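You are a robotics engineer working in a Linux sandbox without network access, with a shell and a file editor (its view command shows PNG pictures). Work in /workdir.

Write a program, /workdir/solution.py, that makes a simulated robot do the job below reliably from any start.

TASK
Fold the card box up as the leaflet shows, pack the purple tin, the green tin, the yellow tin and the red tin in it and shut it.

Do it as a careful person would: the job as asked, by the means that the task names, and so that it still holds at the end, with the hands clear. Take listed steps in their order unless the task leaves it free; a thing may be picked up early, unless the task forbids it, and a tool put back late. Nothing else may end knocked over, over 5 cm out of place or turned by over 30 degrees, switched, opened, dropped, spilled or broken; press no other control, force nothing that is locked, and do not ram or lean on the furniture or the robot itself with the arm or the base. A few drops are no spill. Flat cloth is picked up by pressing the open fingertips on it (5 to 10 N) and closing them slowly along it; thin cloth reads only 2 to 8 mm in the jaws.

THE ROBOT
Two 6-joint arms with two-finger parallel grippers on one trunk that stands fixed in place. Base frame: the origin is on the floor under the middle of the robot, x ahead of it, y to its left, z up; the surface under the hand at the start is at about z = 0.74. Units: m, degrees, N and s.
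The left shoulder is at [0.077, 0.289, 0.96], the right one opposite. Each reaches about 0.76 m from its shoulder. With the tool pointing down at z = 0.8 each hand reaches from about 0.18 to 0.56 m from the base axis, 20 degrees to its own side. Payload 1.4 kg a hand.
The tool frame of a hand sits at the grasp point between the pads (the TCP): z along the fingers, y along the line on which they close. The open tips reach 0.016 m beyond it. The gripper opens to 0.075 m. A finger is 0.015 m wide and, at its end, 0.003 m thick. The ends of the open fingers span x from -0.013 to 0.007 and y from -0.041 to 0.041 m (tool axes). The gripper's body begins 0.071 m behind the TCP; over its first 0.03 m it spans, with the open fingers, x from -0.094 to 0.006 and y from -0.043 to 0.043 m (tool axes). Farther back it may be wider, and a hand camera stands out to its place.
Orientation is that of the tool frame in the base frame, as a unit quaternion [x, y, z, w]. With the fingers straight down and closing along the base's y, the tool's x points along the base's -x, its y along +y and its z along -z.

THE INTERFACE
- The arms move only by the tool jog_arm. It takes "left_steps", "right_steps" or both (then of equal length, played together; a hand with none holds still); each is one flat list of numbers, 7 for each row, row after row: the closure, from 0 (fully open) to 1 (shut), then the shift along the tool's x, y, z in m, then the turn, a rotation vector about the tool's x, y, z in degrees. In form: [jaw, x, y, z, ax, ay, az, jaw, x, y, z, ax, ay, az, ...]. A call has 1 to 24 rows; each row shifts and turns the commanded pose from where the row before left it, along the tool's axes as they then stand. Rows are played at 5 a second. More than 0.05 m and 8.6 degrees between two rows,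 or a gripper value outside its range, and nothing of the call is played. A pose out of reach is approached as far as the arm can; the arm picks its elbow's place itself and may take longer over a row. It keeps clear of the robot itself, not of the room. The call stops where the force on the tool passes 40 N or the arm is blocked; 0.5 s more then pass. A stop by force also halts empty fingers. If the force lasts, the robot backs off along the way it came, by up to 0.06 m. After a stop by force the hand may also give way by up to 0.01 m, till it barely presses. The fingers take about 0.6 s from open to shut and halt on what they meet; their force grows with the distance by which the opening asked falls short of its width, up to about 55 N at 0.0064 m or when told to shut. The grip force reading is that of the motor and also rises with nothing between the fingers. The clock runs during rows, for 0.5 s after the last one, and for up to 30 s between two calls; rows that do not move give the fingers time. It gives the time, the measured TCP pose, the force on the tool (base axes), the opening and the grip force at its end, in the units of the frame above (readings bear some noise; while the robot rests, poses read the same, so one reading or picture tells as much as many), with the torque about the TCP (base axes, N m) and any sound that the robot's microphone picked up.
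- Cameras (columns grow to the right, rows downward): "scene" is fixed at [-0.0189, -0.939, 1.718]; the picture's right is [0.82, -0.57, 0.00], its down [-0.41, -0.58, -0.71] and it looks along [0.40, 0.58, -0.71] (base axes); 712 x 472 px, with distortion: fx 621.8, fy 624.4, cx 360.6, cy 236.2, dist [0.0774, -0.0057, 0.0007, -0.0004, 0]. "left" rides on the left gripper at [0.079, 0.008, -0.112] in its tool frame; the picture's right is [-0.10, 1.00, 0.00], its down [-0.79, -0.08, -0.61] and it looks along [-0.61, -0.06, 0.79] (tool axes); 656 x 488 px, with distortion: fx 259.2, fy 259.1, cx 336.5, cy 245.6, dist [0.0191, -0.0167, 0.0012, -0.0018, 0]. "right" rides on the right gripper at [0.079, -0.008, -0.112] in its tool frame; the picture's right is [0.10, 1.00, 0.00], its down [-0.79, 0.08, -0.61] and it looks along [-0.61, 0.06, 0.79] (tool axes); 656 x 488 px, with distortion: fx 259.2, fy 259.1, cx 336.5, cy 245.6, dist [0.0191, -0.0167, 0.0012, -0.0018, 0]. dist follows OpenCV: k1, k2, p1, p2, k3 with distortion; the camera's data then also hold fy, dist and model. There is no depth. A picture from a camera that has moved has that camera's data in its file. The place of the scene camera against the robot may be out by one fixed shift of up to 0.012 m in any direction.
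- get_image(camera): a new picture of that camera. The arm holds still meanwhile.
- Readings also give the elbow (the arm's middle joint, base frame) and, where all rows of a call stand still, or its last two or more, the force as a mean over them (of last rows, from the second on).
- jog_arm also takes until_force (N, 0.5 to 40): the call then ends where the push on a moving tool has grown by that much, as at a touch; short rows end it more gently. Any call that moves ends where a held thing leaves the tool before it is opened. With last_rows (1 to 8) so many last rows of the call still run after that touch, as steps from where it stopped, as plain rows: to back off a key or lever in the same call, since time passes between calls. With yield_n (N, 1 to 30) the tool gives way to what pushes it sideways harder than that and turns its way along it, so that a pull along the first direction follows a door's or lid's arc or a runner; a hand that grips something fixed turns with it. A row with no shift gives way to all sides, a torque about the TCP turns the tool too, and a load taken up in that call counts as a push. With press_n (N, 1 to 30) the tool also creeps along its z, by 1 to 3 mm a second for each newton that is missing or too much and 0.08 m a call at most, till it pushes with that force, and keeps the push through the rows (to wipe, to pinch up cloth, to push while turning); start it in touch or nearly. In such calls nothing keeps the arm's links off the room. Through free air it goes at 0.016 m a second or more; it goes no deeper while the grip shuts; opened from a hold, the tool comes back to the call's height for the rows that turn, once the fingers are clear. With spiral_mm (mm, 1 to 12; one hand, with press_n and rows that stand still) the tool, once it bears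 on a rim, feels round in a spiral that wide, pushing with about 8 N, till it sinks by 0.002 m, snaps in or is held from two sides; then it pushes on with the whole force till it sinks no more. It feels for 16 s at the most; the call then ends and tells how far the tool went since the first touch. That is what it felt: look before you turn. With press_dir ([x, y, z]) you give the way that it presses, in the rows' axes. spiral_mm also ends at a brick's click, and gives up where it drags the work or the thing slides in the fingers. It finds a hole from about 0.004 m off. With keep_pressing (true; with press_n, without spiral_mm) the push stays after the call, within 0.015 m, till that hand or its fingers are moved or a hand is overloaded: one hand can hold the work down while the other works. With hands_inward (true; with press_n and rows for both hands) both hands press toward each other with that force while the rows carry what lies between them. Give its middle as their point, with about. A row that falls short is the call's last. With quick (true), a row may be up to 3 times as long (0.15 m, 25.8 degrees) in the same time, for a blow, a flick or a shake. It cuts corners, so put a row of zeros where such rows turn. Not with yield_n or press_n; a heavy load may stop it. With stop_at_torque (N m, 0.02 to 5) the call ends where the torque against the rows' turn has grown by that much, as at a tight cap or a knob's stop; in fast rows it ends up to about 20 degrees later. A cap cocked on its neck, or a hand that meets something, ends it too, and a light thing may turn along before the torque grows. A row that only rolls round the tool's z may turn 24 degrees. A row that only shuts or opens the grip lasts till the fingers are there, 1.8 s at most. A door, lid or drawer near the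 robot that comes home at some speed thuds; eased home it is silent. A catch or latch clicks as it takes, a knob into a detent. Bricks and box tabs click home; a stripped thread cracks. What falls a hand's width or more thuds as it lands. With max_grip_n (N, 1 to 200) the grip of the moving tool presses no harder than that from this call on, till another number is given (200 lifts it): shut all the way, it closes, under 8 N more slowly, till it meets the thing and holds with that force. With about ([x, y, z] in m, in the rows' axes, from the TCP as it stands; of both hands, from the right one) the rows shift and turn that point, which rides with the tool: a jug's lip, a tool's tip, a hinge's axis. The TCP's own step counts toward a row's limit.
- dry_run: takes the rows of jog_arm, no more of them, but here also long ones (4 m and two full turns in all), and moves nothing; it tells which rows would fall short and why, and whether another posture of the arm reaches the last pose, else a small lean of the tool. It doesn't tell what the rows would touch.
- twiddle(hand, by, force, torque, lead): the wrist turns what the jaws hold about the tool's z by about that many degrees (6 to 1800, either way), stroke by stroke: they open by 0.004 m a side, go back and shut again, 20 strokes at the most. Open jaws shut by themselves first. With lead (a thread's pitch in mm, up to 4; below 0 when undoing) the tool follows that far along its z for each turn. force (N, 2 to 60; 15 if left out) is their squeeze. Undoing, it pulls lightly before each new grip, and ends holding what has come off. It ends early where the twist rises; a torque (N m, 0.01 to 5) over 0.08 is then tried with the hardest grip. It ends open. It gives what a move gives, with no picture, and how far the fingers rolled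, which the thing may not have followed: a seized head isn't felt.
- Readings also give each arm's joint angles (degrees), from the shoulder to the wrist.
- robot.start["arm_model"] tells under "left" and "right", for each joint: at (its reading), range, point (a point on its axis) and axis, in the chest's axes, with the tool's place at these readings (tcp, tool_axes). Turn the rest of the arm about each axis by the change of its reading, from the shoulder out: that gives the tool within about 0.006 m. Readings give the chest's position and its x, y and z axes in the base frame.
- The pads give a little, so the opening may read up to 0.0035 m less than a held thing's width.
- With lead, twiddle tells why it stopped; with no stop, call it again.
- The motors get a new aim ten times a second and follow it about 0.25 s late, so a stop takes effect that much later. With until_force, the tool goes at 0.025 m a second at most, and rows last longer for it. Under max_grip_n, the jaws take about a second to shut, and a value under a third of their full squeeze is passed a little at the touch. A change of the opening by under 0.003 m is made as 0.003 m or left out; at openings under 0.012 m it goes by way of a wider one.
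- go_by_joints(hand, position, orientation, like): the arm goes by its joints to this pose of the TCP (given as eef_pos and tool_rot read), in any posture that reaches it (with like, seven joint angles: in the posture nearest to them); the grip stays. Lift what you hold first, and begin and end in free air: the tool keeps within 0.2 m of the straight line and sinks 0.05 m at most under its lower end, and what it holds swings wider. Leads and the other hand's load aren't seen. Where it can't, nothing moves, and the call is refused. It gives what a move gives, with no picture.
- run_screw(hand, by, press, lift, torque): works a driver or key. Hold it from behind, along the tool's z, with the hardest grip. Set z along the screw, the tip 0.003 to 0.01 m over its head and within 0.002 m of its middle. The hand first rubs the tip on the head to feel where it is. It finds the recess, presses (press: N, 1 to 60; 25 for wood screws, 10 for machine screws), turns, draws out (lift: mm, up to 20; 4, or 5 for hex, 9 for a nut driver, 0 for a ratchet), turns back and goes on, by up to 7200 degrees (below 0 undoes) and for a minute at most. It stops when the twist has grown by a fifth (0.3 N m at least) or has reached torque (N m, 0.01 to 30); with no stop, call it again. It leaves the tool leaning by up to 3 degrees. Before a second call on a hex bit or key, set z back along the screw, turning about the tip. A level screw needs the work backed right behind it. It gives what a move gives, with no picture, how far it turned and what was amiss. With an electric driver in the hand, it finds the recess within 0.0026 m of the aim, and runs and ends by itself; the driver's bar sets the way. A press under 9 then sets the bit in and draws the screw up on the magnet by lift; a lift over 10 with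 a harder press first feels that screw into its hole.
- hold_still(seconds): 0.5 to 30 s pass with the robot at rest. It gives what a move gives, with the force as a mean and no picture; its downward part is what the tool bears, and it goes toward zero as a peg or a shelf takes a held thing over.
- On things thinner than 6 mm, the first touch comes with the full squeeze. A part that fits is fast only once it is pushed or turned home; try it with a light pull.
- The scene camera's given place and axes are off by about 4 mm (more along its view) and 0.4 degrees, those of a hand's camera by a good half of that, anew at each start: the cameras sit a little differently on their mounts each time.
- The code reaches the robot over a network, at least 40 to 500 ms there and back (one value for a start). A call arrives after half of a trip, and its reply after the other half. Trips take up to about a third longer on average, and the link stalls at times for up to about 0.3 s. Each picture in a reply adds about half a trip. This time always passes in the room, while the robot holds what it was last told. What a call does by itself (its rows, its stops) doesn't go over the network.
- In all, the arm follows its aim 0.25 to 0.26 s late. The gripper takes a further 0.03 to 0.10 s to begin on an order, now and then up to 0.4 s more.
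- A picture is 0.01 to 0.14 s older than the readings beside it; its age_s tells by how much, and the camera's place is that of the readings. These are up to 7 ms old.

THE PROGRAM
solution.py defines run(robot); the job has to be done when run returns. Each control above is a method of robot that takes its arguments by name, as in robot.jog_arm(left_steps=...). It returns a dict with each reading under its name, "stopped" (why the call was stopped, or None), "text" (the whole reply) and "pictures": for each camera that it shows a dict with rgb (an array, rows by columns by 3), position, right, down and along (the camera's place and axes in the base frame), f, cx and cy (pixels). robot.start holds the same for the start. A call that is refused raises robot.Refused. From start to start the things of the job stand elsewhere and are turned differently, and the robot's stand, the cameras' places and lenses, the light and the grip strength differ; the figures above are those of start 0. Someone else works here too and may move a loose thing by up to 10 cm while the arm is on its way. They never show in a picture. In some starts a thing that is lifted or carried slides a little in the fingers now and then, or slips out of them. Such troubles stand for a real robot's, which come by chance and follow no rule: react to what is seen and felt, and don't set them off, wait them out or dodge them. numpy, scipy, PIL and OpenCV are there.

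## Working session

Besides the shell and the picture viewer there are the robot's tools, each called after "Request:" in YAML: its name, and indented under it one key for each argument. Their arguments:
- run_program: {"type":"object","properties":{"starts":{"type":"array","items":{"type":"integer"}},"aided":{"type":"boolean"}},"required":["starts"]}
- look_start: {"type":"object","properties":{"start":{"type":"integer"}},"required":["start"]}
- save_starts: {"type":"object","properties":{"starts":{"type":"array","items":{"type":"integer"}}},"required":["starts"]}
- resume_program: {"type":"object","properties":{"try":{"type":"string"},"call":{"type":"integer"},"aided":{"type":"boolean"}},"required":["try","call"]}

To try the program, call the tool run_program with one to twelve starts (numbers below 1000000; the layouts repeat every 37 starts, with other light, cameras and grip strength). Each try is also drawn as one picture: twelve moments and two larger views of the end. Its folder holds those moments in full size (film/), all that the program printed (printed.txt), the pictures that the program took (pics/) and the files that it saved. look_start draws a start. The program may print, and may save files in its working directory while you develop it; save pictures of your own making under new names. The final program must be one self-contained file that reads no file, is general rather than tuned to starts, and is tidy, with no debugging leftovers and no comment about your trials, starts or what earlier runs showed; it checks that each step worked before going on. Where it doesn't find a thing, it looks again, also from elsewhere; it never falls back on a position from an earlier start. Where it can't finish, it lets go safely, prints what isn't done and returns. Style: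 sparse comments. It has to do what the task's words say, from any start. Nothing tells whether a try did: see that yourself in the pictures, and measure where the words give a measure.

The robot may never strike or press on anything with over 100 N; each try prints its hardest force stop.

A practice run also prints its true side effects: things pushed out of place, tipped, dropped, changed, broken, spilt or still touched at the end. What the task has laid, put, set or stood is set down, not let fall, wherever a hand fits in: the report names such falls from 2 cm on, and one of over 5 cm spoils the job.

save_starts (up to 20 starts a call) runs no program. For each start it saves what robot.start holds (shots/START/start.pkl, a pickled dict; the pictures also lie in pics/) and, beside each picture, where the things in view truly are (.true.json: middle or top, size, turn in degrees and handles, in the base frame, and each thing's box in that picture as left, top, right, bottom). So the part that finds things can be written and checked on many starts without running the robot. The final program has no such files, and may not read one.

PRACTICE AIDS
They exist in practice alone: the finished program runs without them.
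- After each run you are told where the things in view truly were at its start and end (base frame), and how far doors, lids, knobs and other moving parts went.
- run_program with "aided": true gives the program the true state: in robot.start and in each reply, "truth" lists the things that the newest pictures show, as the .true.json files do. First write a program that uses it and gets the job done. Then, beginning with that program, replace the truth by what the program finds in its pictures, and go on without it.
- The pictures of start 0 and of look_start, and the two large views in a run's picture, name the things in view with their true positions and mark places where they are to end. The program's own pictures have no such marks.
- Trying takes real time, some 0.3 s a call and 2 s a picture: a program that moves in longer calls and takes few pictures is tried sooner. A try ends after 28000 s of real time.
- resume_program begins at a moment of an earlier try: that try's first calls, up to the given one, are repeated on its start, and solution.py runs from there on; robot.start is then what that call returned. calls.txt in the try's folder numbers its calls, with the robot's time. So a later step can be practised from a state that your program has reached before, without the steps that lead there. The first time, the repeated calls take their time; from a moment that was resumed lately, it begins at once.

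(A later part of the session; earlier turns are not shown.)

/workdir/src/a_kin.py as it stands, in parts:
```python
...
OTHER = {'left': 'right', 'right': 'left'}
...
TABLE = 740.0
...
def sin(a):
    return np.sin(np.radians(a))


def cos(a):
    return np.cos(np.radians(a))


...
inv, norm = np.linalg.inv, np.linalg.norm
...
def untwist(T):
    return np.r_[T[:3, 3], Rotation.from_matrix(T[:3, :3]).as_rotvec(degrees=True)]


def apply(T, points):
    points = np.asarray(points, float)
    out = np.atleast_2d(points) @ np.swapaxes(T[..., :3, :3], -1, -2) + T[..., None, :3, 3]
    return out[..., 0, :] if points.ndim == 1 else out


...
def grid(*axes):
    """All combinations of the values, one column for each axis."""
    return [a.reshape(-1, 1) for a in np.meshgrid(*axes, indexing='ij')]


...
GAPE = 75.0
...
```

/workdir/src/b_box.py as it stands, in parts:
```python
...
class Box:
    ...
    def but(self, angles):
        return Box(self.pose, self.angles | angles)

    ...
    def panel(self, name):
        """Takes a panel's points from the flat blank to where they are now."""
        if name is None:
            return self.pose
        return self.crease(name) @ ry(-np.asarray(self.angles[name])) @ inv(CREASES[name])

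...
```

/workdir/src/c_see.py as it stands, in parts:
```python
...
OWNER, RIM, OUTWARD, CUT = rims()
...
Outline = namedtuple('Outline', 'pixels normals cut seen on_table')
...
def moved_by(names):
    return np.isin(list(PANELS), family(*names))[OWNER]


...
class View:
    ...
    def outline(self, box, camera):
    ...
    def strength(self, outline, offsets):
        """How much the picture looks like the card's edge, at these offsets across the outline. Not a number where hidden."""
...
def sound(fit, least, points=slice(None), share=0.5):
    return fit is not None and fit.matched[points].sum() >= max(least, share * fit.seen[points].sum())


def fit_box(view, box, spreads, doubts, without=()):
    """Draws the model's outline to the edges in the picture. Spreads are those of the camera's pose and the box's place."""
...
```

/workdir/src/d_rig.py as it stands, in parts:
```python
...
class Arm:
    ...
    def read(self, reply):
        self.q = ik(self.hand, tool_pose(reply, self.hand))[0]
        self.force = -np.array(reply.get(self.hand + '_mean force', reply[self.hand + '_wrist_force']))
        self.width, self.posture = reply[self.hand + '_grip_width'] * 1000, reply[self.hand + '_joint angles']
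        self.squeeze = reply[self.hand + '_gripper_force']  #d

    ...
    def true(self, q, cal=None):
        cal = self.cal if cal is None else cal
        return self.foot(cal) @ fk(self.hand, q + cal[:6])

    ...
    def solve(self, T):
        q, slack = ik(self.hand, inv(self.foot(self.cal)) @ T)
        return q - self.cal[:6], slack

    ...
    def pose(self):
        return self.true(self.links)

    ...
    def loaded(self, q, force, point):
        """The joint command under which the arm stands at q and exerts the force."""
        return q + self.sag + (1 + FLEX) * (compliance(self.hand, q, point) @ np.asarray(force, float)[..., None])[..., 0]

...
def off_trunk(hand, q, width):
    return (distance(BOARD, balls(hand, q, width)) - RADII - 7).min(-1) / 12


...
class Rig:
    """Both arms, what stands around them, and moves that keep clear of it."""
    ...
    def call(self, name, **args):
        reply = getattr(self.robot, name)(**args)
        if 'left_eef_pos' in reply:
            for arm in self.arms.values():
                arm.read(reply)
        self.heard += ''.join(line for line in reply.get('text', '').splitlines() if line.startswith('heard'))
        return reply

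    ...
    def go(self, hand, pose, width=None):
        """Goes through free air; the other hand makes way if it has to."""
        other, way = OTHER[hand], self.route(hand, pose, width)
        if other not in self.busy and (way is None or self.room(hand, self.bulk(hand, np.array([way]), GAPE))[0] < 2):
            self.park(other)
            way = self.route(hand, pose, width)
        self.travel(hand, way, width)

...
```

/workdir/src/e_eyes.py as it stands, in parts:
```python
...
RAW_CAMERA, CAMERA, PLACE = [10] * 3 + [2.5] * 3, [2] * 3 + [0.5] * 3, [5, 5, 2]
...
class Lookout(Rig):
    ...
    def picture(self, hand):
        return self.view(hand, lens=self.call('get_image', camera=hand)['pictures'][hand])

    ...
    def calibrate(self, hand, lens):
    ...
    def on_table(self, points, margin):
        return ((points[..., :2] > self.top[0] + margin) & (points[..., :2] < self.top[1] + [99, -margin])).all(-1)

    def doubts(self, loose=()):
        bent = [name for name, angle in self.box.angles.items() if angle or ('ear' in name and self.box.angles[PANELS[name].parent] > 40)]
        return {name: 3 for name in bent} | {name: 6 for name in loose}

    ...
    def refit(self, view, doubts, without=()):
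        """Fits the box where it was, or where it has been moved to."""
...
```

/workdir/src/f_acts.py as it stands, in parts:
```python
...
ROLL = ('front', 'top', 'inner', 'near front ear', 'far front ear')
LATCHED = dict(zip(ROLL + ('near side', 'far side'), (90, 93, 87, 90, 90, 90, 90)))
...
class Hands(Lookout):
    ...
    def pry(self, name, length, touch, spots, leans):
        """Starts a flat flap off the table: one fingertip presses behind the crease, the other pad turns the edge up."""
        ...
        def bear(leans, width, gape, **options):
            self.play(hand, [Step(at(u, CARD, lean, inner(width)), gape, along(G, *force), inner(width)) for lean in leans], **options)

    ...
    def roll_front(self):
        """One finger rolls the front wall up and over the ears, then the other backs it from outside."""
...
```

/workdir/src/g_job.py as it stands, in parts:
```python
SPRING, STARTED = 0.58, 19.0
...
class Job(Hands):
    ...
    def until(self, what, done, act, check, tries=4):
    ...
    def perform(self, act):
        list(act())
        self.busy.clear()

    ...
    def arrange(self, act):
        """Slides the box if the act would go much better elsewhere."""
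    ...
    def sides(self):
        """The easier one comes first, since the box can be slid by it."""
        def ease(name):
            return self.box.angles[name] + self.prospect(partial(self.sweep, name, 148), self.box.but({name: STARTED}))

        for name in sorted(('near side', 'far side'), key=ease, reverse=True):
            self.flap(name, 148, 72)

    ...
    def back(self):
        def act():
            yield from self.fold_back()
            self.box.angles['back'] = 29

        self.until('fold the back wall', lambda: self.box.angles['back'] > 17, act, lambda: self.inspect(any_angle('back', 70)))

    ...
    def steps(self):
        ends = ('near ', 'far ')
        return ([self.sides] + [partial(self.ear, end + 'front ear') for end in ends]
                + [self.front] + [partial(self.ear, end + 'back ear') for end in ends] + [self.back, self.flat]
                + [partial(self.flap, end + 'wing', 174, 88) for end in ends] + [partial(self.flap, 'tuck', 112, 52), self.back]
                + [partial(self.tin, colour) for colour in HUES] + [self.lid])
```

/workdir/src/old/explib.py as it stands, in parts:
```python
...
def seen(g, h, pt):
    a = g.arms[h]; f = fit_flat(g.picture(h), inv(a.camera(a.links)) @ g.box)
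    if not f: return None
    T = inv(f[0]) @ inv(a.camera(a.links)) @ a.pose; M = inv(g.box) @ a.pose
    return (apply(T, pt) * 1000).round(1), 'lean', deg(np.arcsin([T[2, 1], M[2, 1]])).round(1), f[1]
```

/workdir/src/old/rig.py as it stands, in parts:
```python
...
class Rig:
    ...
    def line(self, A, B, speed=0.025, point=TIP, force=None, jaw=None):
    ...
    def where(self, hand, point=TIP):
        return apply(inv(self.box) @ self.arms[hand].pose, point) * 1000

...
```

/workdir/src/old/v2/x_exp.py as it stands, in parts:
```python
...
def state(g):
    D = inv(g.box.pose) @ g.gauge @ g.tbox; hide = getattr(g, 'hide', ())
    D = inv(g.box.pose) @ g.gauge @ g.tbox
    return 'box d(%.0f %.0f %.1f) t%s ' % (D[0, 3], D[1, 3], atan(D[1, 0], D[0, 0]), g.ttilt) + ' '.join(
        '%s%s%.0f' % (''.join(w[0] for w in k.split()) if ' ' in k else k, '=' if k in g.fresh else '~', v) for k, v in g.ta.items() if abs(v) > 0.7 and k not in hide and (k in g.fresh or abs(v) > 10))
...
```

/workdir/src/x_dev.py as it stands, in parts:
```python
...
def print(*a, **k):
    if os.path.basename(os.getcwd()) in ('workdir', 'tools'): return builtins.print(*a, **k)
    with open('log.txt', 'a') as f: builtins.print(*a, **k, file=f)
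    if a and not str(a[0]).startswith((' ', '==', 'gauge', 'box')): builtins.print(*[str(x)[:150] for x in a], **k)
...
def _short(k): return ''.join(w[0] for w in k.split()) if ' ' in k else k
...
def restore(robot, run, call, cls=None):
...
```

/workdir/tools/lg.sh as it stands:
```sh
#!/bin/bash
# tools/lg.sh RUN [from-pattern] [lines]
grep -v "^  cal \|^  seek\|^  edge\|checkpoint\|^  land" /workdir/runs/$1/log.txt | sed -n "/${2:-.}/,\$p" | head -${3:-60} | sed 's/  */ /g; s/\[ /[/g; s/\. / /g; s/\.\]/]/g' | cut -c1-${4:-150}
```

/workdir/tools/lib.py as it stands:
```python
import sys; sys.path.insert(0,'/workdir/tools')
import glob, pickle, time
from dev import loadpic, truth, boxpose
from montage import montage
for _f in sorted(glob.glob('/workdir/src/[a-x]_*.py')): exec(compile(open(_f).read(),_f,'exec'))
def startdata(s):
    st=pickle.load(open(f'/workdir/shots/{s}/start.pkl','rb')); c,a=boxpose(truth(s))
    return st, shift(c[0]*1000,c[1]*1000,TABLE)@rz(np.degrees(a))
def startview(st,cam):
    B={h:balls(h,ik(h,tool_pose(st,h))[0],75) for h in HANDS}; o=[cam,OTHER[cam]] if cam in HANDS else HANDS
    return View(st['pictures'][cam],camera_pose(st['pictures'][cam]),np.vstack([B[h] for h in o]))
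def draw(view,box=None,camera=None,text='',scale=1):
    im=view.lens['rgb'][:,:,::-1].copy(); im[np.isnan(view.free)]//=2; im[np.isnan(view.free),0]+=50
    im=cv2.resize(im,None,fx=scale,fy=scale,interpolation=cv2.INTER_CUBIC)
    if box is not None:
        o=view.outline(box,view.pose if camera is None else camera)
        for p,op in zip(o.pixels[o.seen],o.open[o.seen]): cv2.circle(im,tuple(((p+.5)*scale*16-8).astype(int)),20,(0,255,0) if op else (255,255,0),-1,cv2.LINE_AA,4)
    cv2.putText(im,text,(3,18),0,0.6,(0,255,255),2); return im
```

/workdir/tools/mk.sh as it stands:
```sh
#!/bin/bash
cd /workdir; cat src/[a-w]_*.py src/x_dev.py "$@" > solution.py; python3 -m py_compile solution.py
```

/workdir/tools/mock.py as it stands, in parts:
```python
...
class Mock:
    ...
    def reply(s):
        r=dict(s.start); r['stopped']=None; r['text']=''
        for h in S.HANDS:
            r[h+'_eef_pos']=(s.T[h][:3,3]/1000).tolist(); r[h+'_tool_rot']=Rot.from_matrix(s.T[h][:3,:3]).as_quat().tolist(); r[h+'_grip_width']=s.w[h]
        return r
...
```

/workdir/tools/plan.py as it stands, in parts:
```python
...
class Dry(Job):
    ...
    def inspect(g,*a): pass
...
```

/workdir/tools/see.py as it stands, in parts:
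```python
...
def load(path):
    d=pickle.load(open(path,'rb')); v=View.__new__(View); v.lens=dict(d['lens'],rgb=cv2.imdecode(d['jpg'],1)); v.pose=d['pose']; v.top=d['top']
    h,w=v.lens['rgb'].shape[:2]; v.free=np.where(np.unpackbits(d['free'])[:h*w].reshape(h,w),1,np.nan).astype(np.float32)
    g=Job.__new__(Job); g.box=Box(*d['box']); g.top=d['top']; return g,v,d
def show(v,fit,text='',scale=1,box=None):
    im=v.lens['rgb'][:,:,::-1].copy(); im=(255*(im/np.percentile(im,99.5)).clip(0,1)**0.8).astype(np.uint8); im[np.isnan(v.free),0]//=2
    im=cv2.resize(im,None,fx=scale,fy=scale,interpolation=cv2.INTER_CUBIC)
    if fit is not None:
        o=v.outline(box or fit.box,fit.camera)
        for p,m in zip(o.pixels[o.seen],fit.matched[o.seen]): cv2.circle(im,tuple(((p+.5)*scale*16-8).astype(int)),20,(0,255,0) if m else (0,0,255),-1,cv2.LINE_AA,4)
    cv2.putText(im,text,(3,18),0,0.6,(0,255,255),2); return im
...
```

```bash
cd /workdir
cat > tmp/ev.py <<'E'
exec(open('/workdir/tools/see.py').read().split("if __name__")[0])
g,v,d=load('/workdir/runs/%s/see_%04d.pkl'%(sys.argv[1],int(sys.argv[2])))
scans=d['scans']; names=[n for a in scans for n in a]
fit=g.refit(v,{n:x for n,x in g.doubts().items() if n not in names},names)
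print(fit.matched.sum(),fit.seen.sum(),untwist(inv(v.pose)@fit.camera).round(1),untwist(inv(g.box.pose)@fit.box.pose).round(1))
o=v.outline(fit.box.but(scans[0]),fit.camera); st=v.strength(o,np.array([[-1.2,0,1.2]])).max(1)
e=np.zeros(o.seen.shape); e[o.seen]=np.nan_to_num(st-np.where(o.on_table[o.seen],0.35,0.22)); w=e*np.where(CUT,1,0.3); m=moved_by(names)
for i,a in enumerate(scans[0][names[0]]):
    if 66<a<99: print(a,'%.1f own %.1f other %.1f seen %d table %d'%(w[i].sum(),w[i,m].sum(),w[i,~m].sum(),o.seen[i,m].sum(),(o.seen&o.on_table)[i,m].sum()))
ims=[]
for a in (76,90):
    f=fit_box(v,fit.box.but({names[0]:a}),CAMERA+PLACE,g.doubts(names)); print(a,f.box.angles[names[0]],f.matched.sum(),f.seen.sum()); ims.append(show(v,f,str(a),2)[:600,400:1100])
cv2.imwrite('/workdir/tmp/m.png',np.hstack(ims))
E
OMP_NUM_THREADS=1 python3 tmp/ev.py 079_start31 96; grep -n "" runs/079_start31/calls.txt | sed -n 252,262p | cut -c1-200
```

```text
68 110 [-0.  -0.4 -0.5  0.1 -0.  -0. ] [-2.9 -2.4  0.   0.   0.  -0.1]
67.5 1.0 own -4.5 other 5.5 seen 44 table 31
69.0 4.7 own -0.8 other 5.5 seen 44 table 30
70.5 12.4 own 6.9 other 5.5 seen 44 table 30
72.0 15.7 own 9.9 other 5.8 seen 44 table 30
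73.5 14.9 own 9.1 other 5.8 seen 44 table 29
75.0 12.8 own 7.0 other 5.8 seen 44 table 29
76.5 1.8 own -4.0 other 5.8 seen 44 table 29
78.0 -5.7 own -11.5 other 5.8 seen 44 table 29
79.5 -6.2 own -12.2 other 6.0 seen 44 table 28
81.0 -5.6 own -11.5 other 5.8 seen 44 table 28
82.5 -4.9 own -10.7 other 5.8 seen 44 table 28
84.0 -3.6 own -9.4 other 5.8 seen 44 table 28
85.5 -0.0 own -5.8 other 5.8 seen 44 table 28
87.0 4.2 own -3.6 other 7.7 seen 44 table 27
88.5 4.7 own -3.3 other 8.0 seen 44 table 19
90.0 18.3 own 8.5 other 9.8 seen 76 table 24
91.5 18.2 own 9.9 other 8.3 seen 76 table 24
93.0 15.1 own 6.8 other 8.3 seen 76 table 24
94.5 7.8 own -0.5 other 8.3 seen 76 table 24
96.0 5.8 own -2.5 other 8.3 seen 76 table 24
97.5 5.1 own -3.2 other 8.3 seen 76 table 24
76 73.89712314714326 100 148
90 89.9912239684561 141 204
252:252 492.1 s jog_arm
253:253 493.5 s jog_arm
254:254 494.9 s jog_arm
255:255 496.8 s jog_arm
256:256 498.2 s jog_arm
257:257 499.6 s jog_arm
258:258 501.5 s jog_arm
259:259 503.1 s jog_arm
260:260 504.3 s jog_arm
261:261 505.9 s jog_arm
262:262 507.3 s jog_arm
```

View /workdir/tmp/m.png

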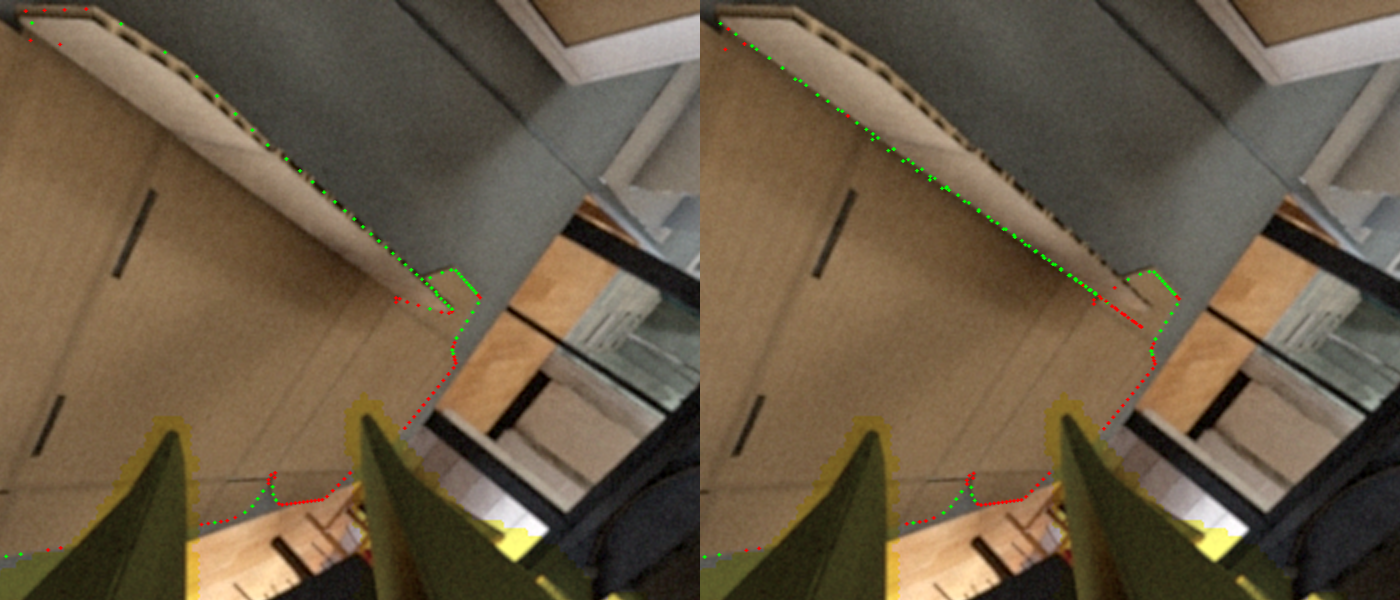

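```bash
cd /workdir; cat > tmp/qs.py <<'E'
# quasi-static roll: tip position prescribed, friction mu, creases elastoplastic (k=1 units)
import numpy as np
S=lambda a:np.sin(np.radians(a)); C=lambda a:np.cos(np.radians(a))
def M(th,mx,c=1):
    load=lambda t:c*np.where(t<11,t,11+0.435*(t-11))
    return np.where(th>=mx,load(th),load(mx)-c*(mx-th))
def geo(f,t,i):
    T=51*np.array([C(f),S(f)]); I=T+6.9*np.array([C(f+t),S(f+t)]); h=f+t+i
    return T,I,np.array([C(h),S(h)]),np.array([-S(h),C(h)])
def tip(f,t,i,ov):
    T,I,e,n=geo(f,t,i); return I+(50-ov)*e-1.5*n
from scipy.optimize import least_squares
def sim(rows,err=(0,0),mu=0.42,pre=45):
    st=np.linspace(0,len(rows)-1,8*(len(rows)-1)+1); R=np.array([np.interp(st,range(len(rows)),c) for c in np.transpose(rows)]).T
    x=np.array([*R[0,:3],50-R[0,3]]); mx=np.array([0,11,pre]); out=[]
    for s,r in zip(st,R):
        P=tip(*r)+np.array(err)*min(1,s)
        def res(z,mode,d0):
            f,t,i,d,N,Tt=z; T,I,e,n=geo(f,t,i); p=I+d*e-1.5*n; F=N*n-Tt*e
            cr=lambda a:a[0]*F[1]-a[1]*F[0]
            return [*(p-P),cr(p)-M(f,mx[0]),cr(p-T)-M(t,mx[1],2.9),cr(p-I)-M(i,mx[2]),(d-d0) if mode==0 else 40*(Tt-mode*mu*N)]
        z=least_squares(res,[*x,0.5,0],args=(0,x[3])).x
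        if abs(z[5])>mu*z[4]: z=least_squares(res,z,args=(np.sign(z[5]),0)).x
        x=z[:4]; mx=np.maximum(mx,x[:3]); T,I,e,n=geo(*x[:3])
        out.append([s,*x,*(4.5*(z[4]*n-z[5]*e))])
    return np.array(out)
np.set_printoptions(suppress=True,precision=1,linewidth=150)
old=[(15,12,28,22),(42,14,29,13),(72,12,24,9),(88,16,28,8),(87,26,54,9),(85,26,88,14),(88,32,114,14)]
new=[(15,4,28,18),(36,5,30,16),(58,6,35,14),(72,10,48,14),(78,15,68,15),(80,22,92,16),(85,32,114,15)]
for name,rows in(('old',old),('new',new)):
    print(name); print(sim(rows)[::8])
    for mu in(0.3,0.42):
        print(mu,[(e,'f%.0f d%.0f-%.0f'%(o[:,1].max(),o[:,4].min(),o[:,4].max())) for e in((0,0),(-5,0),(5,0),(0,5),(0,-5),(-4,4),(-4,-4)) for o in [sim(rows,e,mu)]])
E
OMP_NUM_THREADS=1 python3 tmp/qs.py
```

```text
old
[[  0.   20.3   2.4  25.   25.8  -1.1   0.4]
 [  1.   47.1   4.   28.9  34.6  -1.1   0.7]
 [  2.   70.1   6.2  34.6  42.4  -1.7   0.1]
 [  3.   87.7   7.6  38.2  42.7  -2.   -0.8]
 [  4.   86.3  15.3  66.4  42.7  -0.7  -3.6]
 [  5.   78.1  23.9  93.2  42.7   0.1  -5. ]
 [  6.   66.6  30.  114.9  50.1   0.8  -5.3]]
0.3 [((0, 0), 'f87 d26-53'), ((-5, 0), 'f89 d26-54'), ((5, 0), 'f83 d26-52'), ((0, 5), 'f84 d26-50'), ((0, -5), 'f91 d26-55'), ((-4, 4), 'f86 d26-52'), ((-4, -4), 'f92 d26-55')]
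0.42 [((0, 0), 'f88 d26-50'), ((-5, 0), 'f89 d26-51'), ((5, 0), 'f83 d26-49'), ((0, 5), 'f85 d26-49'), ((0, -5), 'f91 d26-53'), ((-4, 4), 'f87 d26-49'), ((-4, -4), 'f92 d26-53')]
new
[[  0.   16.9   2.3  25.1  31.2  -0.9   0.4]
 [  1.   37.9   3.4  27.2  33.1  -0.8   0.8]
 [  2.   60.2   5.   31.1  34.7  -1.6   0.5]
 [  3.   73.6   9.7  45.3  34.7  -1.9  -3.1]
 [  4.   78.2  15.6  67.2  34.7  -1.2  -4.5]
 [  5.   79.   24.   90.4  34.7  -0.5  -6.1]
 [  6.   62.3  30.  114.7  50.1   0.4  -5.4]]
0.3 [((0, 0), 'f81 d31-52'), ((-5, 0), 'f85 d30-53'), ((5, 0), 'f96 d16-46'), ((0, 5), 'f76 d31-50'), ((0, -5), 'f100 d14-50'), ((-4, 4), 'f80 d31-52'), ((-4, -4), 'f104 d15-50')]
0.42 [((0, 0), 'f80 d31-50'), ((-5, 0), 'f87 d30-50'), ((5, 0), 'f74 d31-49'), ((0, 5), 'f75 d31-48'), ((0, -5), 'f86 d28-52'), ((-4, 4), 'f80 d31-48'), ((-4, -4), 'f90 d28-52')]
```

```bash
cd /workdir; python3 - <<'E'
s=open('tmp/qs.py').read().split("old=[")[0]
s+='''
for rows in ([(15,4,28,16),(35,4,29,13),(55,5,32,11),(68,8,42,11),(72,14,62,11),(73,21,85,13),(80,28,105,14)],
             [(15,4,28,16),(35,4,29,13),(55,5,32,11),(67,7,39,10),(70,12,57,10),(69,19,80,12),(76,27,102,14)]):
    print(sim(rows)[::8])
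    for mu in(0.3,0.42):
        print(mu,[(e,'f%.0f d%.0f-%.0f'%(o[:,1].max(),o[8:,4].min(),o[:41,4].max())) for e in((0,0),(-5,0),(5,0),(0,5),(0,-5),(-4,4),(-4,-4)) for o in [sim(rows,e,mu)]])
'''
open('tmp/qs2.py','w').write(s)
E
OMP_NUM_THREADS=1 python3 tmp/qs2.py; ls runs/079_start8/at_* runs/079_start31/at_*
```

```text
[[  0.   16.8   2.4  25.3  33.2  -0.8   0.4]
 [  1.   36.    3.4  27.4  36.5  -0.7   0.8]
 [  2.   55.5   4.9  31.1  38.7  -1.4   0.5]
 [  3.   68.3   8.3  41.   38.7  -1.9  -1.9]
 [  4.   72.3  13.5  62.1  38.7  -1.4  -3.7]
 [  5.   71.2  21.5  85.6  38.7  -0.9  -5. ]
 [  6.   66.4  28.1 106.4  46.7  -0.2  -5.4]]
0.3 [((0, 0), 'f77 d34-39'), ((-5, 0), 'f80 d33-37'), ((5, 0), 'f81 d27-41'), ((0, 5), 'f75 d39-44'), ((0, -5), 'f92 d20-34'), ((-4, 4), 'f77 d37-42'), ((-4, -4), 'f85 d30-33')]
0.42 [((0, 0), 'f74 d37-39'), ((-5, 0), 'f82 d33-37'), ((5, 0), 'f67 d40-41'), ((0, 5), 'f70 d41-44'), ((0, -5), 'f80 d33-33'), ((-4, 4), 'f76 d37-42'), ((-4, -4), 'f85 d31-33')]
[[  0.   16.8   2.4  25.3  33.2  -0.8   0.4]
 [  1.   36.    3.4  27.4  36.5  -0.7   0.8]
 [  2.   55.5   4.9  31.1  38.7  -1.4   0.5]
 [  3.   69.    6.5  35.5  38.7  -1.8  -0.5]
 [  4.   71.5  11.2  55.5  38.7  -1.6  -3.4]
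 [  5.   68.2  19.4  80.3  38.7  -1.1  -4.7]
 [  6.   67.4  27.3 102.9  43.1  -0.5  -5.7]]
0.3 [((0, 0), 'f78 d33-39'), ((-5, 0), 'f76 d33-39'), ((5, 0), 'f80 d28-41'), ((0, 5), 'f76 d38-44'), ((0, -5), 'f84 d25-34'), ((-4, 4), 'f75 d37-43'), ((-4, -4), 'f82 d30-33')]
0.42 [((0, 0), 'f72 d37-39'), ((-5, 0), 'f78 d33-38'), ((5, 0), 'f66 d40-41'), ((0, 5), 'f70 d41-44'), ((0, -5), 'f77 d33-33'), ((-4, 4), 'f74 d37-43'), ((-4, -4), 'f81 d31-33')]
runs/079_start31/at_118.pkl
runs/079_start31/at_146.pkl
runs/079_start31/at_173.pkl
runs/079_start31/at_202.pkl
runs/079_start31/at_221.pkl
runs/079_start31/at_240.pkl
runs/079_start31/at_267.pkl
runs/079_start31/at_307.pkl
runs/079_start31/at_322.pkl
runs/079_start31/at_356.pkl
runs/079_start31/at_42.pkl
runs/079_start31/at_65.pkl
runs/079_start31/at_96.pkl
runs/079_start8/at_112.pkl
runs/079_start8/at_146.pkl
runs/079_start8/at_157.pkl
runs/079_start8/at_185.pkl
runs/079_start8/at_212.pkl
runs/079_start8/at_231.pkl
runs/079_start8/at_253.pkl
runs/079_start8/at_310.pkl
runs/079_start8/at_344.pkl
runs/079_start8/at_350.pkl
runs/079_start8/at_356.pkl
runs/079_start8/at_39.pkl
runs/079_start8/at_61.pkl
runs/079_start8/at_87.pkl
```

```bash
cd /workdir; tools/e <<'E'
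cut('f',"ROLLING = np.array(","# The back wall's and the lid's angles",'''# The wall stays short of upright till the ears are pressed down, or it would wedge between the sides.
ROLLING = np.array([(0, 2, 8, 35, 0, 12, 0, -1), (0, 2, 8, 35, 0, 12, 2, -1), (1, 3, 20, 35, 0, 22, 4, -1), (15, 4, 28, 35, 0, 18, 2.5, 0),
                    (35, 4, 29, 35, 0, 14, 1.5, 0.7), (55, 5, 32, 35, 25, 11, 1.6, 0.5), (67, 7, 39, 34, 45, 10, 1.8, -0.5),
                    (70, 12, 57, 31, 55, 10, 1.6, -3.2), (69, 19, 80, 25, 52, 12, 1, -4.7), (76, 27, 102, 17, 42, 14, 0, -5.5),
                    (84, 35, 115, 8, 29, 15, -1, -4), (90, 45, 120, 2, 17, 16, 0, -2), (90, 58, 118, 0, 15, 10, 0, 0)], float)
''')
sub('f',"np.clip((stage - 9.5) / 1.5, 0, 1)","np.clip((stage - 10.5) / 1.5, 0, 1)")
cut('f',"        for n, lean in enumerate((-2.8, -2, -1.2)):","        for n, lean in enumerate(np.arange(2, most + 1, 5)):",'''        for n, lean in enumerate((-2.8, -2.7, -2.5, -2.2, -1.8)):
            before = arm.width
            bear([lean] * 5, min(length - u, GAPE), 0, max_grip_n=11 + n % 2)
            widths.append(arm.width)  #d
            if before - 0.8 < arm.width < length - u:
                break
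''')
sub('b',"# The blank lying flat","# The blank lying flat")
sub('c',"Outline = namedtuple('Outline', 'pixels normals cut seen on_table')","Outline = namedtuple('Outline', 'pixels normals cut seen on_table slant')")
sub('c',"the cut's width, and what lies behind it.","the cut's width, what lies behind it, how squarely it is seen.")
sub('c',"return Outline(pixels, normals, cut, seen, on_table)","return Outline(pixels, normals, cut, seen, on_table, abs((points * up).sum(-1)) / depth)")
sub('c',"pixels, normals, cut, _, on_table = (part","pixels, normals, cut, _, on_table, _ = (part")
sub('c',"    best = np.argmax(evidence @ np.where(CUT, 1, 0.3))","    # All edges of a panel that is seen edge on fall on one line.\n    best = np.argmax(np.where(evidence > 0, np.clip(outline.slant / 0.12, 0.35, 1), 1) * evidence @ np.where(CUT, 1, 0.3))")
sub('e',"                rated.append((cost","                cost += 3 * np.clip(1 - np.median(outline.slant[wanted]) / 0.35, 0, 1) * bool(names)\n                rated.append((cost")
sub('e',"{name: 6 for name in loose}","{name: 4 for name in loose}")
sub('e',"        wide = fit_box(view, self.box, CAMERA + [18, 18, 4], doubts, without)\n","        if sound(best, 25, share=0.76):\n            return best\n        wide = fit_box(view, self.box, CAMERA + [18, 18, 4], doubts, without)\n")
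sub('e',"""                    self.go(hand, arm.true(q))
                    self.calibrate(hand, self.picture(hand).lens)
""","""                    with suppress(Trouble):
                        self.go(hand, arm.true(q))
                        self.calibrate(hand, self.picture(hand).lens)
""")
sub('d',"""if 'out of reach' in l][0])  #d
""","""if 'out of reach' in l][0])  #d
                self.stopped(hand, steps, rows, first, reply)  #d
""")
sub('x',"def _trace(g, hand, k, step, lag):\n","""def _stopped(g, hand, steps, rows, first, reply):
    m = re.search(r'row (\\d+)', reply['stopped'] or [l for l in reply['text'].split('\\n') if 'out of reach' in l][0]); arm = g.arms[hand]
    s = steps[rows[min(first + int(m[1]), len(rows)) - 1][0]] if m else steps[-1]; q = arm.loaded(arm.solve(s.pose)[0], s.force, s.point)
    import traceback
    print('  at call', g.calls, [f.name + str(f.lineno) for f in traceback.extract_stack()[-6:-2]], 'q', q.round(), 'now', arm.q.round(), 'trunk %.2f' % off_trunk(hand, q, arm.width), 'F', arm.force.round(), 'w %.0f' % arm.width)
Rig.stopped = _stopped
def _trace(g, hand, k, step, lag):
    if getattr(g, 'verbose', 0):
        g.call('get_image', camera=OTHER[hand] if g.verbose == 2 else hand)
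        return print('   ', k, 'lag', (g.box.pose[:3, :3].T @ lag).round(), (g.box.pose[:3, :3].T @ g.arms[hand].force).round(), 'w%.0f' % g.arms[hand].width, *['%s=%.0f' % (_short(n), g.ta[n]) for n in g.watch if n in g.fresh])
""")
cut('g',"    def front(self):","    def back(self):",'''    def curl(self):
        """How high the inner wall's edge stands."""
        return apply(self.box.panel('inner'), [0, 194.5, 0])[2] - TABLE

    def front(self, wholly=True):
        front, curl = (a[:, 0] for a in grid(np.r_[0, 9:70:3], np.arange(0, 140, 4)))
        front, curl = front[curl < 50 + 1.6 * front], curl[curl < 50 + 1.6 * front]
        top = np.maximum(0.3 * (curl - 30), 0)
        states = {name: np.r_[row, LATCHED[name]] for name, row in zip(ROLL, (front, top, curl - top))}

        def act():
            if self.curl() < 9:
                yield from self.pry('top', 57, ROLL, [-15, 0, 15], [27, 32, 37])
                self.box.angles['inner'] = STARTED
            else:
                yield from self.roll_front()

        if wholly:
            self.until('fold the front wall', lambda: self.box.angles['front'] > 80, act, lambda: self.inspect(states), 6)
            self.box.angles.update(LATCHED)
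        else:
            self.until('start the inner wall', lambda: self.curl() >= 9, act, lambda: self.inspect(states))

''')
sub('g',"return ([self.sides] + [partial","return ([self.sides, partial(self.front, False)] + [partial")
E
cat > tmp/r.py <<'E'
def run(robot):
    g = restore(robot, '079_start8', 253); g.verbose = 2; g.watch = ['front', 'top', 'inner', 'near side', 'far side', 'near front ear', 'far front ear']
    g.box.angles.update(front=0, top=0, inner=25)
    try: g.arrange(g.roll_front); g.perform(g.roll_front)
    except Trouble as t: print(t)
    print('  end', g.state('left'))
E
tools/mk.sh tmp/r.py; OMP_NUM_THREADS=1 python3 tools/fits.py '079*'; OMP_NUM_THREADS=1 python3 tools/fits.py '079*,074*' look;  tail -n +17 tmp/plan.txt
```

```text
079_start31 0096 ok 99/148 33/41 [0. 1.] {'far side': (73, 76)}
079_start31 0202 ok 94/111 18/23 [ 1. -1.] {'far front ear': (91, 81)}
079_start31 0267 ok 127/154 43/46 [-1. -3.] {'front': (2, 0), 'top': (4, 0), 'inner': (6, 15)}
079_start31 0307 ok 67/90 29/34 [1. 1.] {'front': (54, 53), 'top': (5, 4), 'inner': (9, 27)}
079_start31 0318 ok 93/147 37/52 [ 0. -7.] {'front': (49, 45), 'top': (6, 2), 'inner': (13, 21)}
079_start31 0320 none
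079_start31 0322 ok 107/149 35/39 [ 1. -1.] {'front': (46, 45), 'top': (4, 2), 'inner': (8, 21)}
079_start31 0354 none
079_start31 0356 ok 185/258 68/101 [-1.  2.] {'front': (54, 55), 'top': (10, 4), 'inner': (23, 28)}
079_start8 0154 ok 169/209 11/18 [1. 3.] {'near front ear': (2, -1)}
079_start8 0231 ok 165/216 38/46 [1. 1.] {'front': (4, 0), 'top': (2, 1), 'inner': (5, 15)}
079_start8 0253 ok 169/244 38/46 [ 3. -5.] {'front': (-1, 0), 'top': (9, 0), 'inner': (21, 25)}
079_start8 0306 none
079_start8 0308 REJ 48/79 9/26 [-5. 10.] {'front': (20, 34), 'top': (10, -1), 'inner': (25, 23)}
079_start8 0310 ok 183/248 39/46 [-2.  2.] {'front': (34, 35), 'top': (7, -1), 'inner': (13, 23)}
079_start8 0341 none
079_start8 0344 ok 140/195 75/106 [0. 0.] {'front': (57, 58), 'top': (10, 2), 'inner': (27, 36)}
079_start8 0350 ok 143/188 42/53 [ 1. -2.] {'front': (55, 53), 'top': (11, 1), 'inner': (28, 34)}
079_start8 0356 ok 168/199 79/87 [3. 1.] {'front': (54, 53), 'top': (7, 1), 'inner': (27, 34)}
35 fits 19 listed
079_start31 0311 REJ 31/152 [-31.  10.] {}
079_start31 0324 ok 122/183 [  4. -12.] {}
079_start8 0148 ok 85/105 [ 6. -4.] {}
45 fits 3 listed
16 389  -22 -12 lf194 | ->370,-44,-5 ->400,28,-5 ->400,64,0
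17 355  -48 -21 lf230 | ->400,28,-5 ->400,64,0
18 310 -141 -30 lf229 | ->360,-8,0
19 428 -162 -11 lf200 | ->420,16,5 ->400,28,-5
20 366 -117   4 lf167 | ->330,-116,-15 ->380,4,0 ->370,-8,-15
21 358  -96 -21 lf217 | ->400,28,-5 RT:0.3
22 450 -247 -10 lf177 | ->420,-188,-10 ->450,-92,0 ->440,-80,-10 ->360,28,-5
23 419 -160   1 lf223 | pNS:1.5c20.0 ->380,-20,0 ->400,28,-5
24 415 -230 -25 lf224 | ->410,-236,5 ->430,-104,-10 ->440,-104,0 ->430,-104,-10 ->420,28,-10
```

Request:
resume_program:
  try: "079_start8"
  call: 253
  aided: true

```text
start 8: the program ran to its end; ended at 597 s after 45 calls; force stops 0; side effects: tin box is still touched; tin box front is still touched; tin box inner is still touched; picture: runs/080_start8/film.png
truly, at the start (base frame, m): card box middle [0.342, -0.068, 0.741], turned 157.0 degrees; purple tin middle [0.214, 0.196, 0.75], turned 146.0 degrees; card box inside top [0.341, -0.07, 0.743], turned 157.0 degrees; green tin middle [0.308, 0.2, 0.75], turned -167.0 degrees; yellow tin middle [0.426, 0.208, 0.75], turned 88.0 degrees; red tin middle [0.499, 0.209, 0.75], turned -90.0 degrees; card box right side middle [0.239, -0.024, 0.741], turned to 0.0 degrees (shut 90.0, open 0.0); card box right back ear middle [0.195, -0.126, 0.741], turned to 0.0 degrees (shut 90.0, open 0.0); card box back wall middle [0.298, -0.171, 0.741], turned to -0.0 degrees (shut 90.0, open 0.0); card box right front ear middle [0.284, 0.079, 0.741], turned to -0.0 degrees (shut 90.0, open 0.0); card box inner wall middle [0.409, 0.087, 0.741], turned to -0.0 degrees (shut 90.0, open 0.0); card box front wall middle [0.387, 0.035, 0.741], turned to -0.0 degrees (shut 90.0, open 0.0); card box wall top middle [0.398, 0.061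, 0.741], turned to -0.0 degrees (shut 90.0, open 0.0); card box left side middle [0.445, -0.113, 0.741], turned to 0.0 degrees (shut 90.0, open 0.0); card box left back ear middle [0.401, -0.215, 0.741], turned to 0.0 degrees (shut 90.0, open 0.0); card box right lid wing middle [0.16, -0.232, 0.741], turned to 0.0 degrees (shut 90.0, open 0.0)
truly, at the end (base frame, m): card box middle [0.392, -0.037, 0.741], turned 171.0 degrees; purple tin middle [0.214, 0.196, 0.75], turned 146.0 degrees; card box inside top [0.391, -0.039, 0.743], turned 171.0 degrees; green tin middle [0.308, 0.2, 0.75], turned -167.0 degrees; yellow tin middle [0.426, 0.208, 0.75], turned 88.0 degrees; red tin middle [0.499, 0.209, 0.75], turned -90.0 degrees; card box inner wall middle [0.401, 0.024, 0.796], turned to 91.6 degrees (shut 90.0, open 0.0); card box wall top middle [0.405, 0.049, 0.796], turned to 7.5 degrees (shut 90.0, open 0.0); card box front wall middle [0.405, 0.049, 0.767], turned to 88.5 degrees (shut 90.0, open 0.0); card box back wall middle [0.374, -0.148, 0.741], turned to 0.0 degrees (shut 90.0, open 0.0); card box right front ear middle [0.337, 0.039, 0.77], turned to 124.9 degrees (shut 90.0, open 0.0); card box right back ear middle [0.285, -0.133, 0.767], turned to -0.8 degrees (shut 90.0, open 0.0); card box left front ear middle [0.466, 0.021, 0.77], turned to 117.9 degrees (shut 90.0, open 0.0); card box right side middle [0.303, -0.023, 0.767], turned to 82.9 degrees (shut 90.0, open 0.0); card box left back ear middle [0.463, -0.162, 0.767], turned to -0.9 degrees (shut 90.0, open 0.0); card box left side middle [0.48, -0.051, 0.767], turned to 82.5 degrees (shut 90.0, open 0.0)
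truly, parts that move: card box right side turns from 90 (shut) to 0 (open) degrees: 0 at the start, 0 to 139.6 on the way, 82.9 at the end; card box right back ear turns from 90 (shut) to 0 (open) degrees: 0 at the start, -10.3 to 0 on the way, -0.8 at the end; card box back wall turns from 90 (shut) to 0 (open) degrees: -0 at the start, -0 to 1 on the way, 0 at the end; card box right front ear turns from 90 (shut) to 0 (open) degrees: -0 at the start, -10.3 to 150.9 on the way, 124.9 at the end; card box inner wall turns from 90 (shut) to 0 (open) degrees: -0 at the start, -0 to 91.6 on the way, 91.6 at the end; card box front wall turns from 90 (shut) to 0 (open) degrees: -0 at the start, -0.1 to 88.5 on the way, 88.5 at the end; card box wall top turns from 90 (shut) to 0 (open) degrees: -0 at the start, -0.5 to 14.8 on the way, 7.5 at the end; card box left side turns from 90 (shut) to 0 (open) degrees: 0 at the start, 0 to 138 on the way, 82.5 at the end
the left hand is held up
```

```bash
cd /workdir; tools/lg.sh 080_start8 "press the tabs" 50 150
```

```text
 plan press the tabs home 0.99 cost 0.87 work 1.14 hold 1.08 gap 0.99
 plan fold the front wall 0.94 cost 0.24 work 0.94 hold 1.32 gap 1.18
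 v [15] facing [-1] cant [0] [-45]
 look #255 left 149/198 fix [-1.9 4.2 3 ] d(4 -0 0.1) fs=72/76
 hold right [-20 -67 4] tilt 0 [-0 1 -24]
 0 lag [0 1 -2] [-1 -4 -1] w0 front=0 top=-0 inner=25 ns=74 fs=76 nfe=81 ffe=84
 2 lag [-1 1 -1] [1 -4 -2] w0 front=0 top=-0 inner=25 ns=74 fs=76 nfe=81 ffe=84
 4 lag [0 2 -1] [-0 -4 -2] w0 front=-0 top=0 inner=28 ns=74 fs=76 nfe=81 ffe=84
 6 lag [2 3 3] [-1 -1 2] w0 front=4 top=2 inner=30 ns=74 fs=76 nfe=81 ffe=84
 8 lag [-0 2 3] [-1 -1 3] w0 front=9 top=4 inner=35 ns=74 fs=76 nfe=81 ffe=84
 10 lag [-0 1 2] [1 -1 3] w0 front=15 top=6 inner=41 ns=74 fs=76 nfe=81 ffe=84
 12 lag [-1 -1 3] [0 -2 3] w0 front=24 top=7 inner=42 ns=74 fs=76 nfe=81 ffe=84
 14 lag [-1 -1 3] [0 -1 3] w13 front=35 top=8 inner=44 ns=74 fs=76 nfe=81 ffe=84
 16 lag [-1 0 0] [-2 -3 1] w24 front=46 top=8 inner=44 ns=74 fs=76 nfe=81 ffe=84
 18 lag [2 1 -1] [-2 -4 0] w35 front=54 top=8 inner=46 ns=74 fs=76 nfe=81 ffe=84
 20 lag [2 0 -2] [3 -2 -1] w45 front=60 top=9 inner=48 ns=74 fs=76 nfe=81 ffe=84
 22 lag [3 1 -3] [2 -2 -3] w50 front=63 top=11 inner=54 ns=74 fs=76 nfe=81 ffe=84
 24 lag [1 -0 -0] [4 -2 -3] w56 front=64 top=12 inner=65 ns=74 fs=76 nfe=81 ffe=84
 26 lag [1 -3 1] [2 0 -4] w53 front=60 top=12 inner=84 ns=74 fs=76 nfe=81 ffe=84
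 28 lag [1 3 -2] [4 -2 -7] w53 front=68 top=12 inner=88 ns=74 fs=76 nfe=94 ffe=88
 30 lag [-1 11 -9] [1 1 -10] w47 front=80 top=11 inner=88 ns=78 fs=78 nfe=112 ffe=106
 32 lag [-1 16 -15] [0 1 -20] w44 front=88 top=8 inner=92 ns=83 fs=82 nfe=125 ffe=118
the left hand is held up
 end d(4 -0 0.0) ns=83 nfe=125 inner=92 front=88 top=8 fs=82 ffe=118
```

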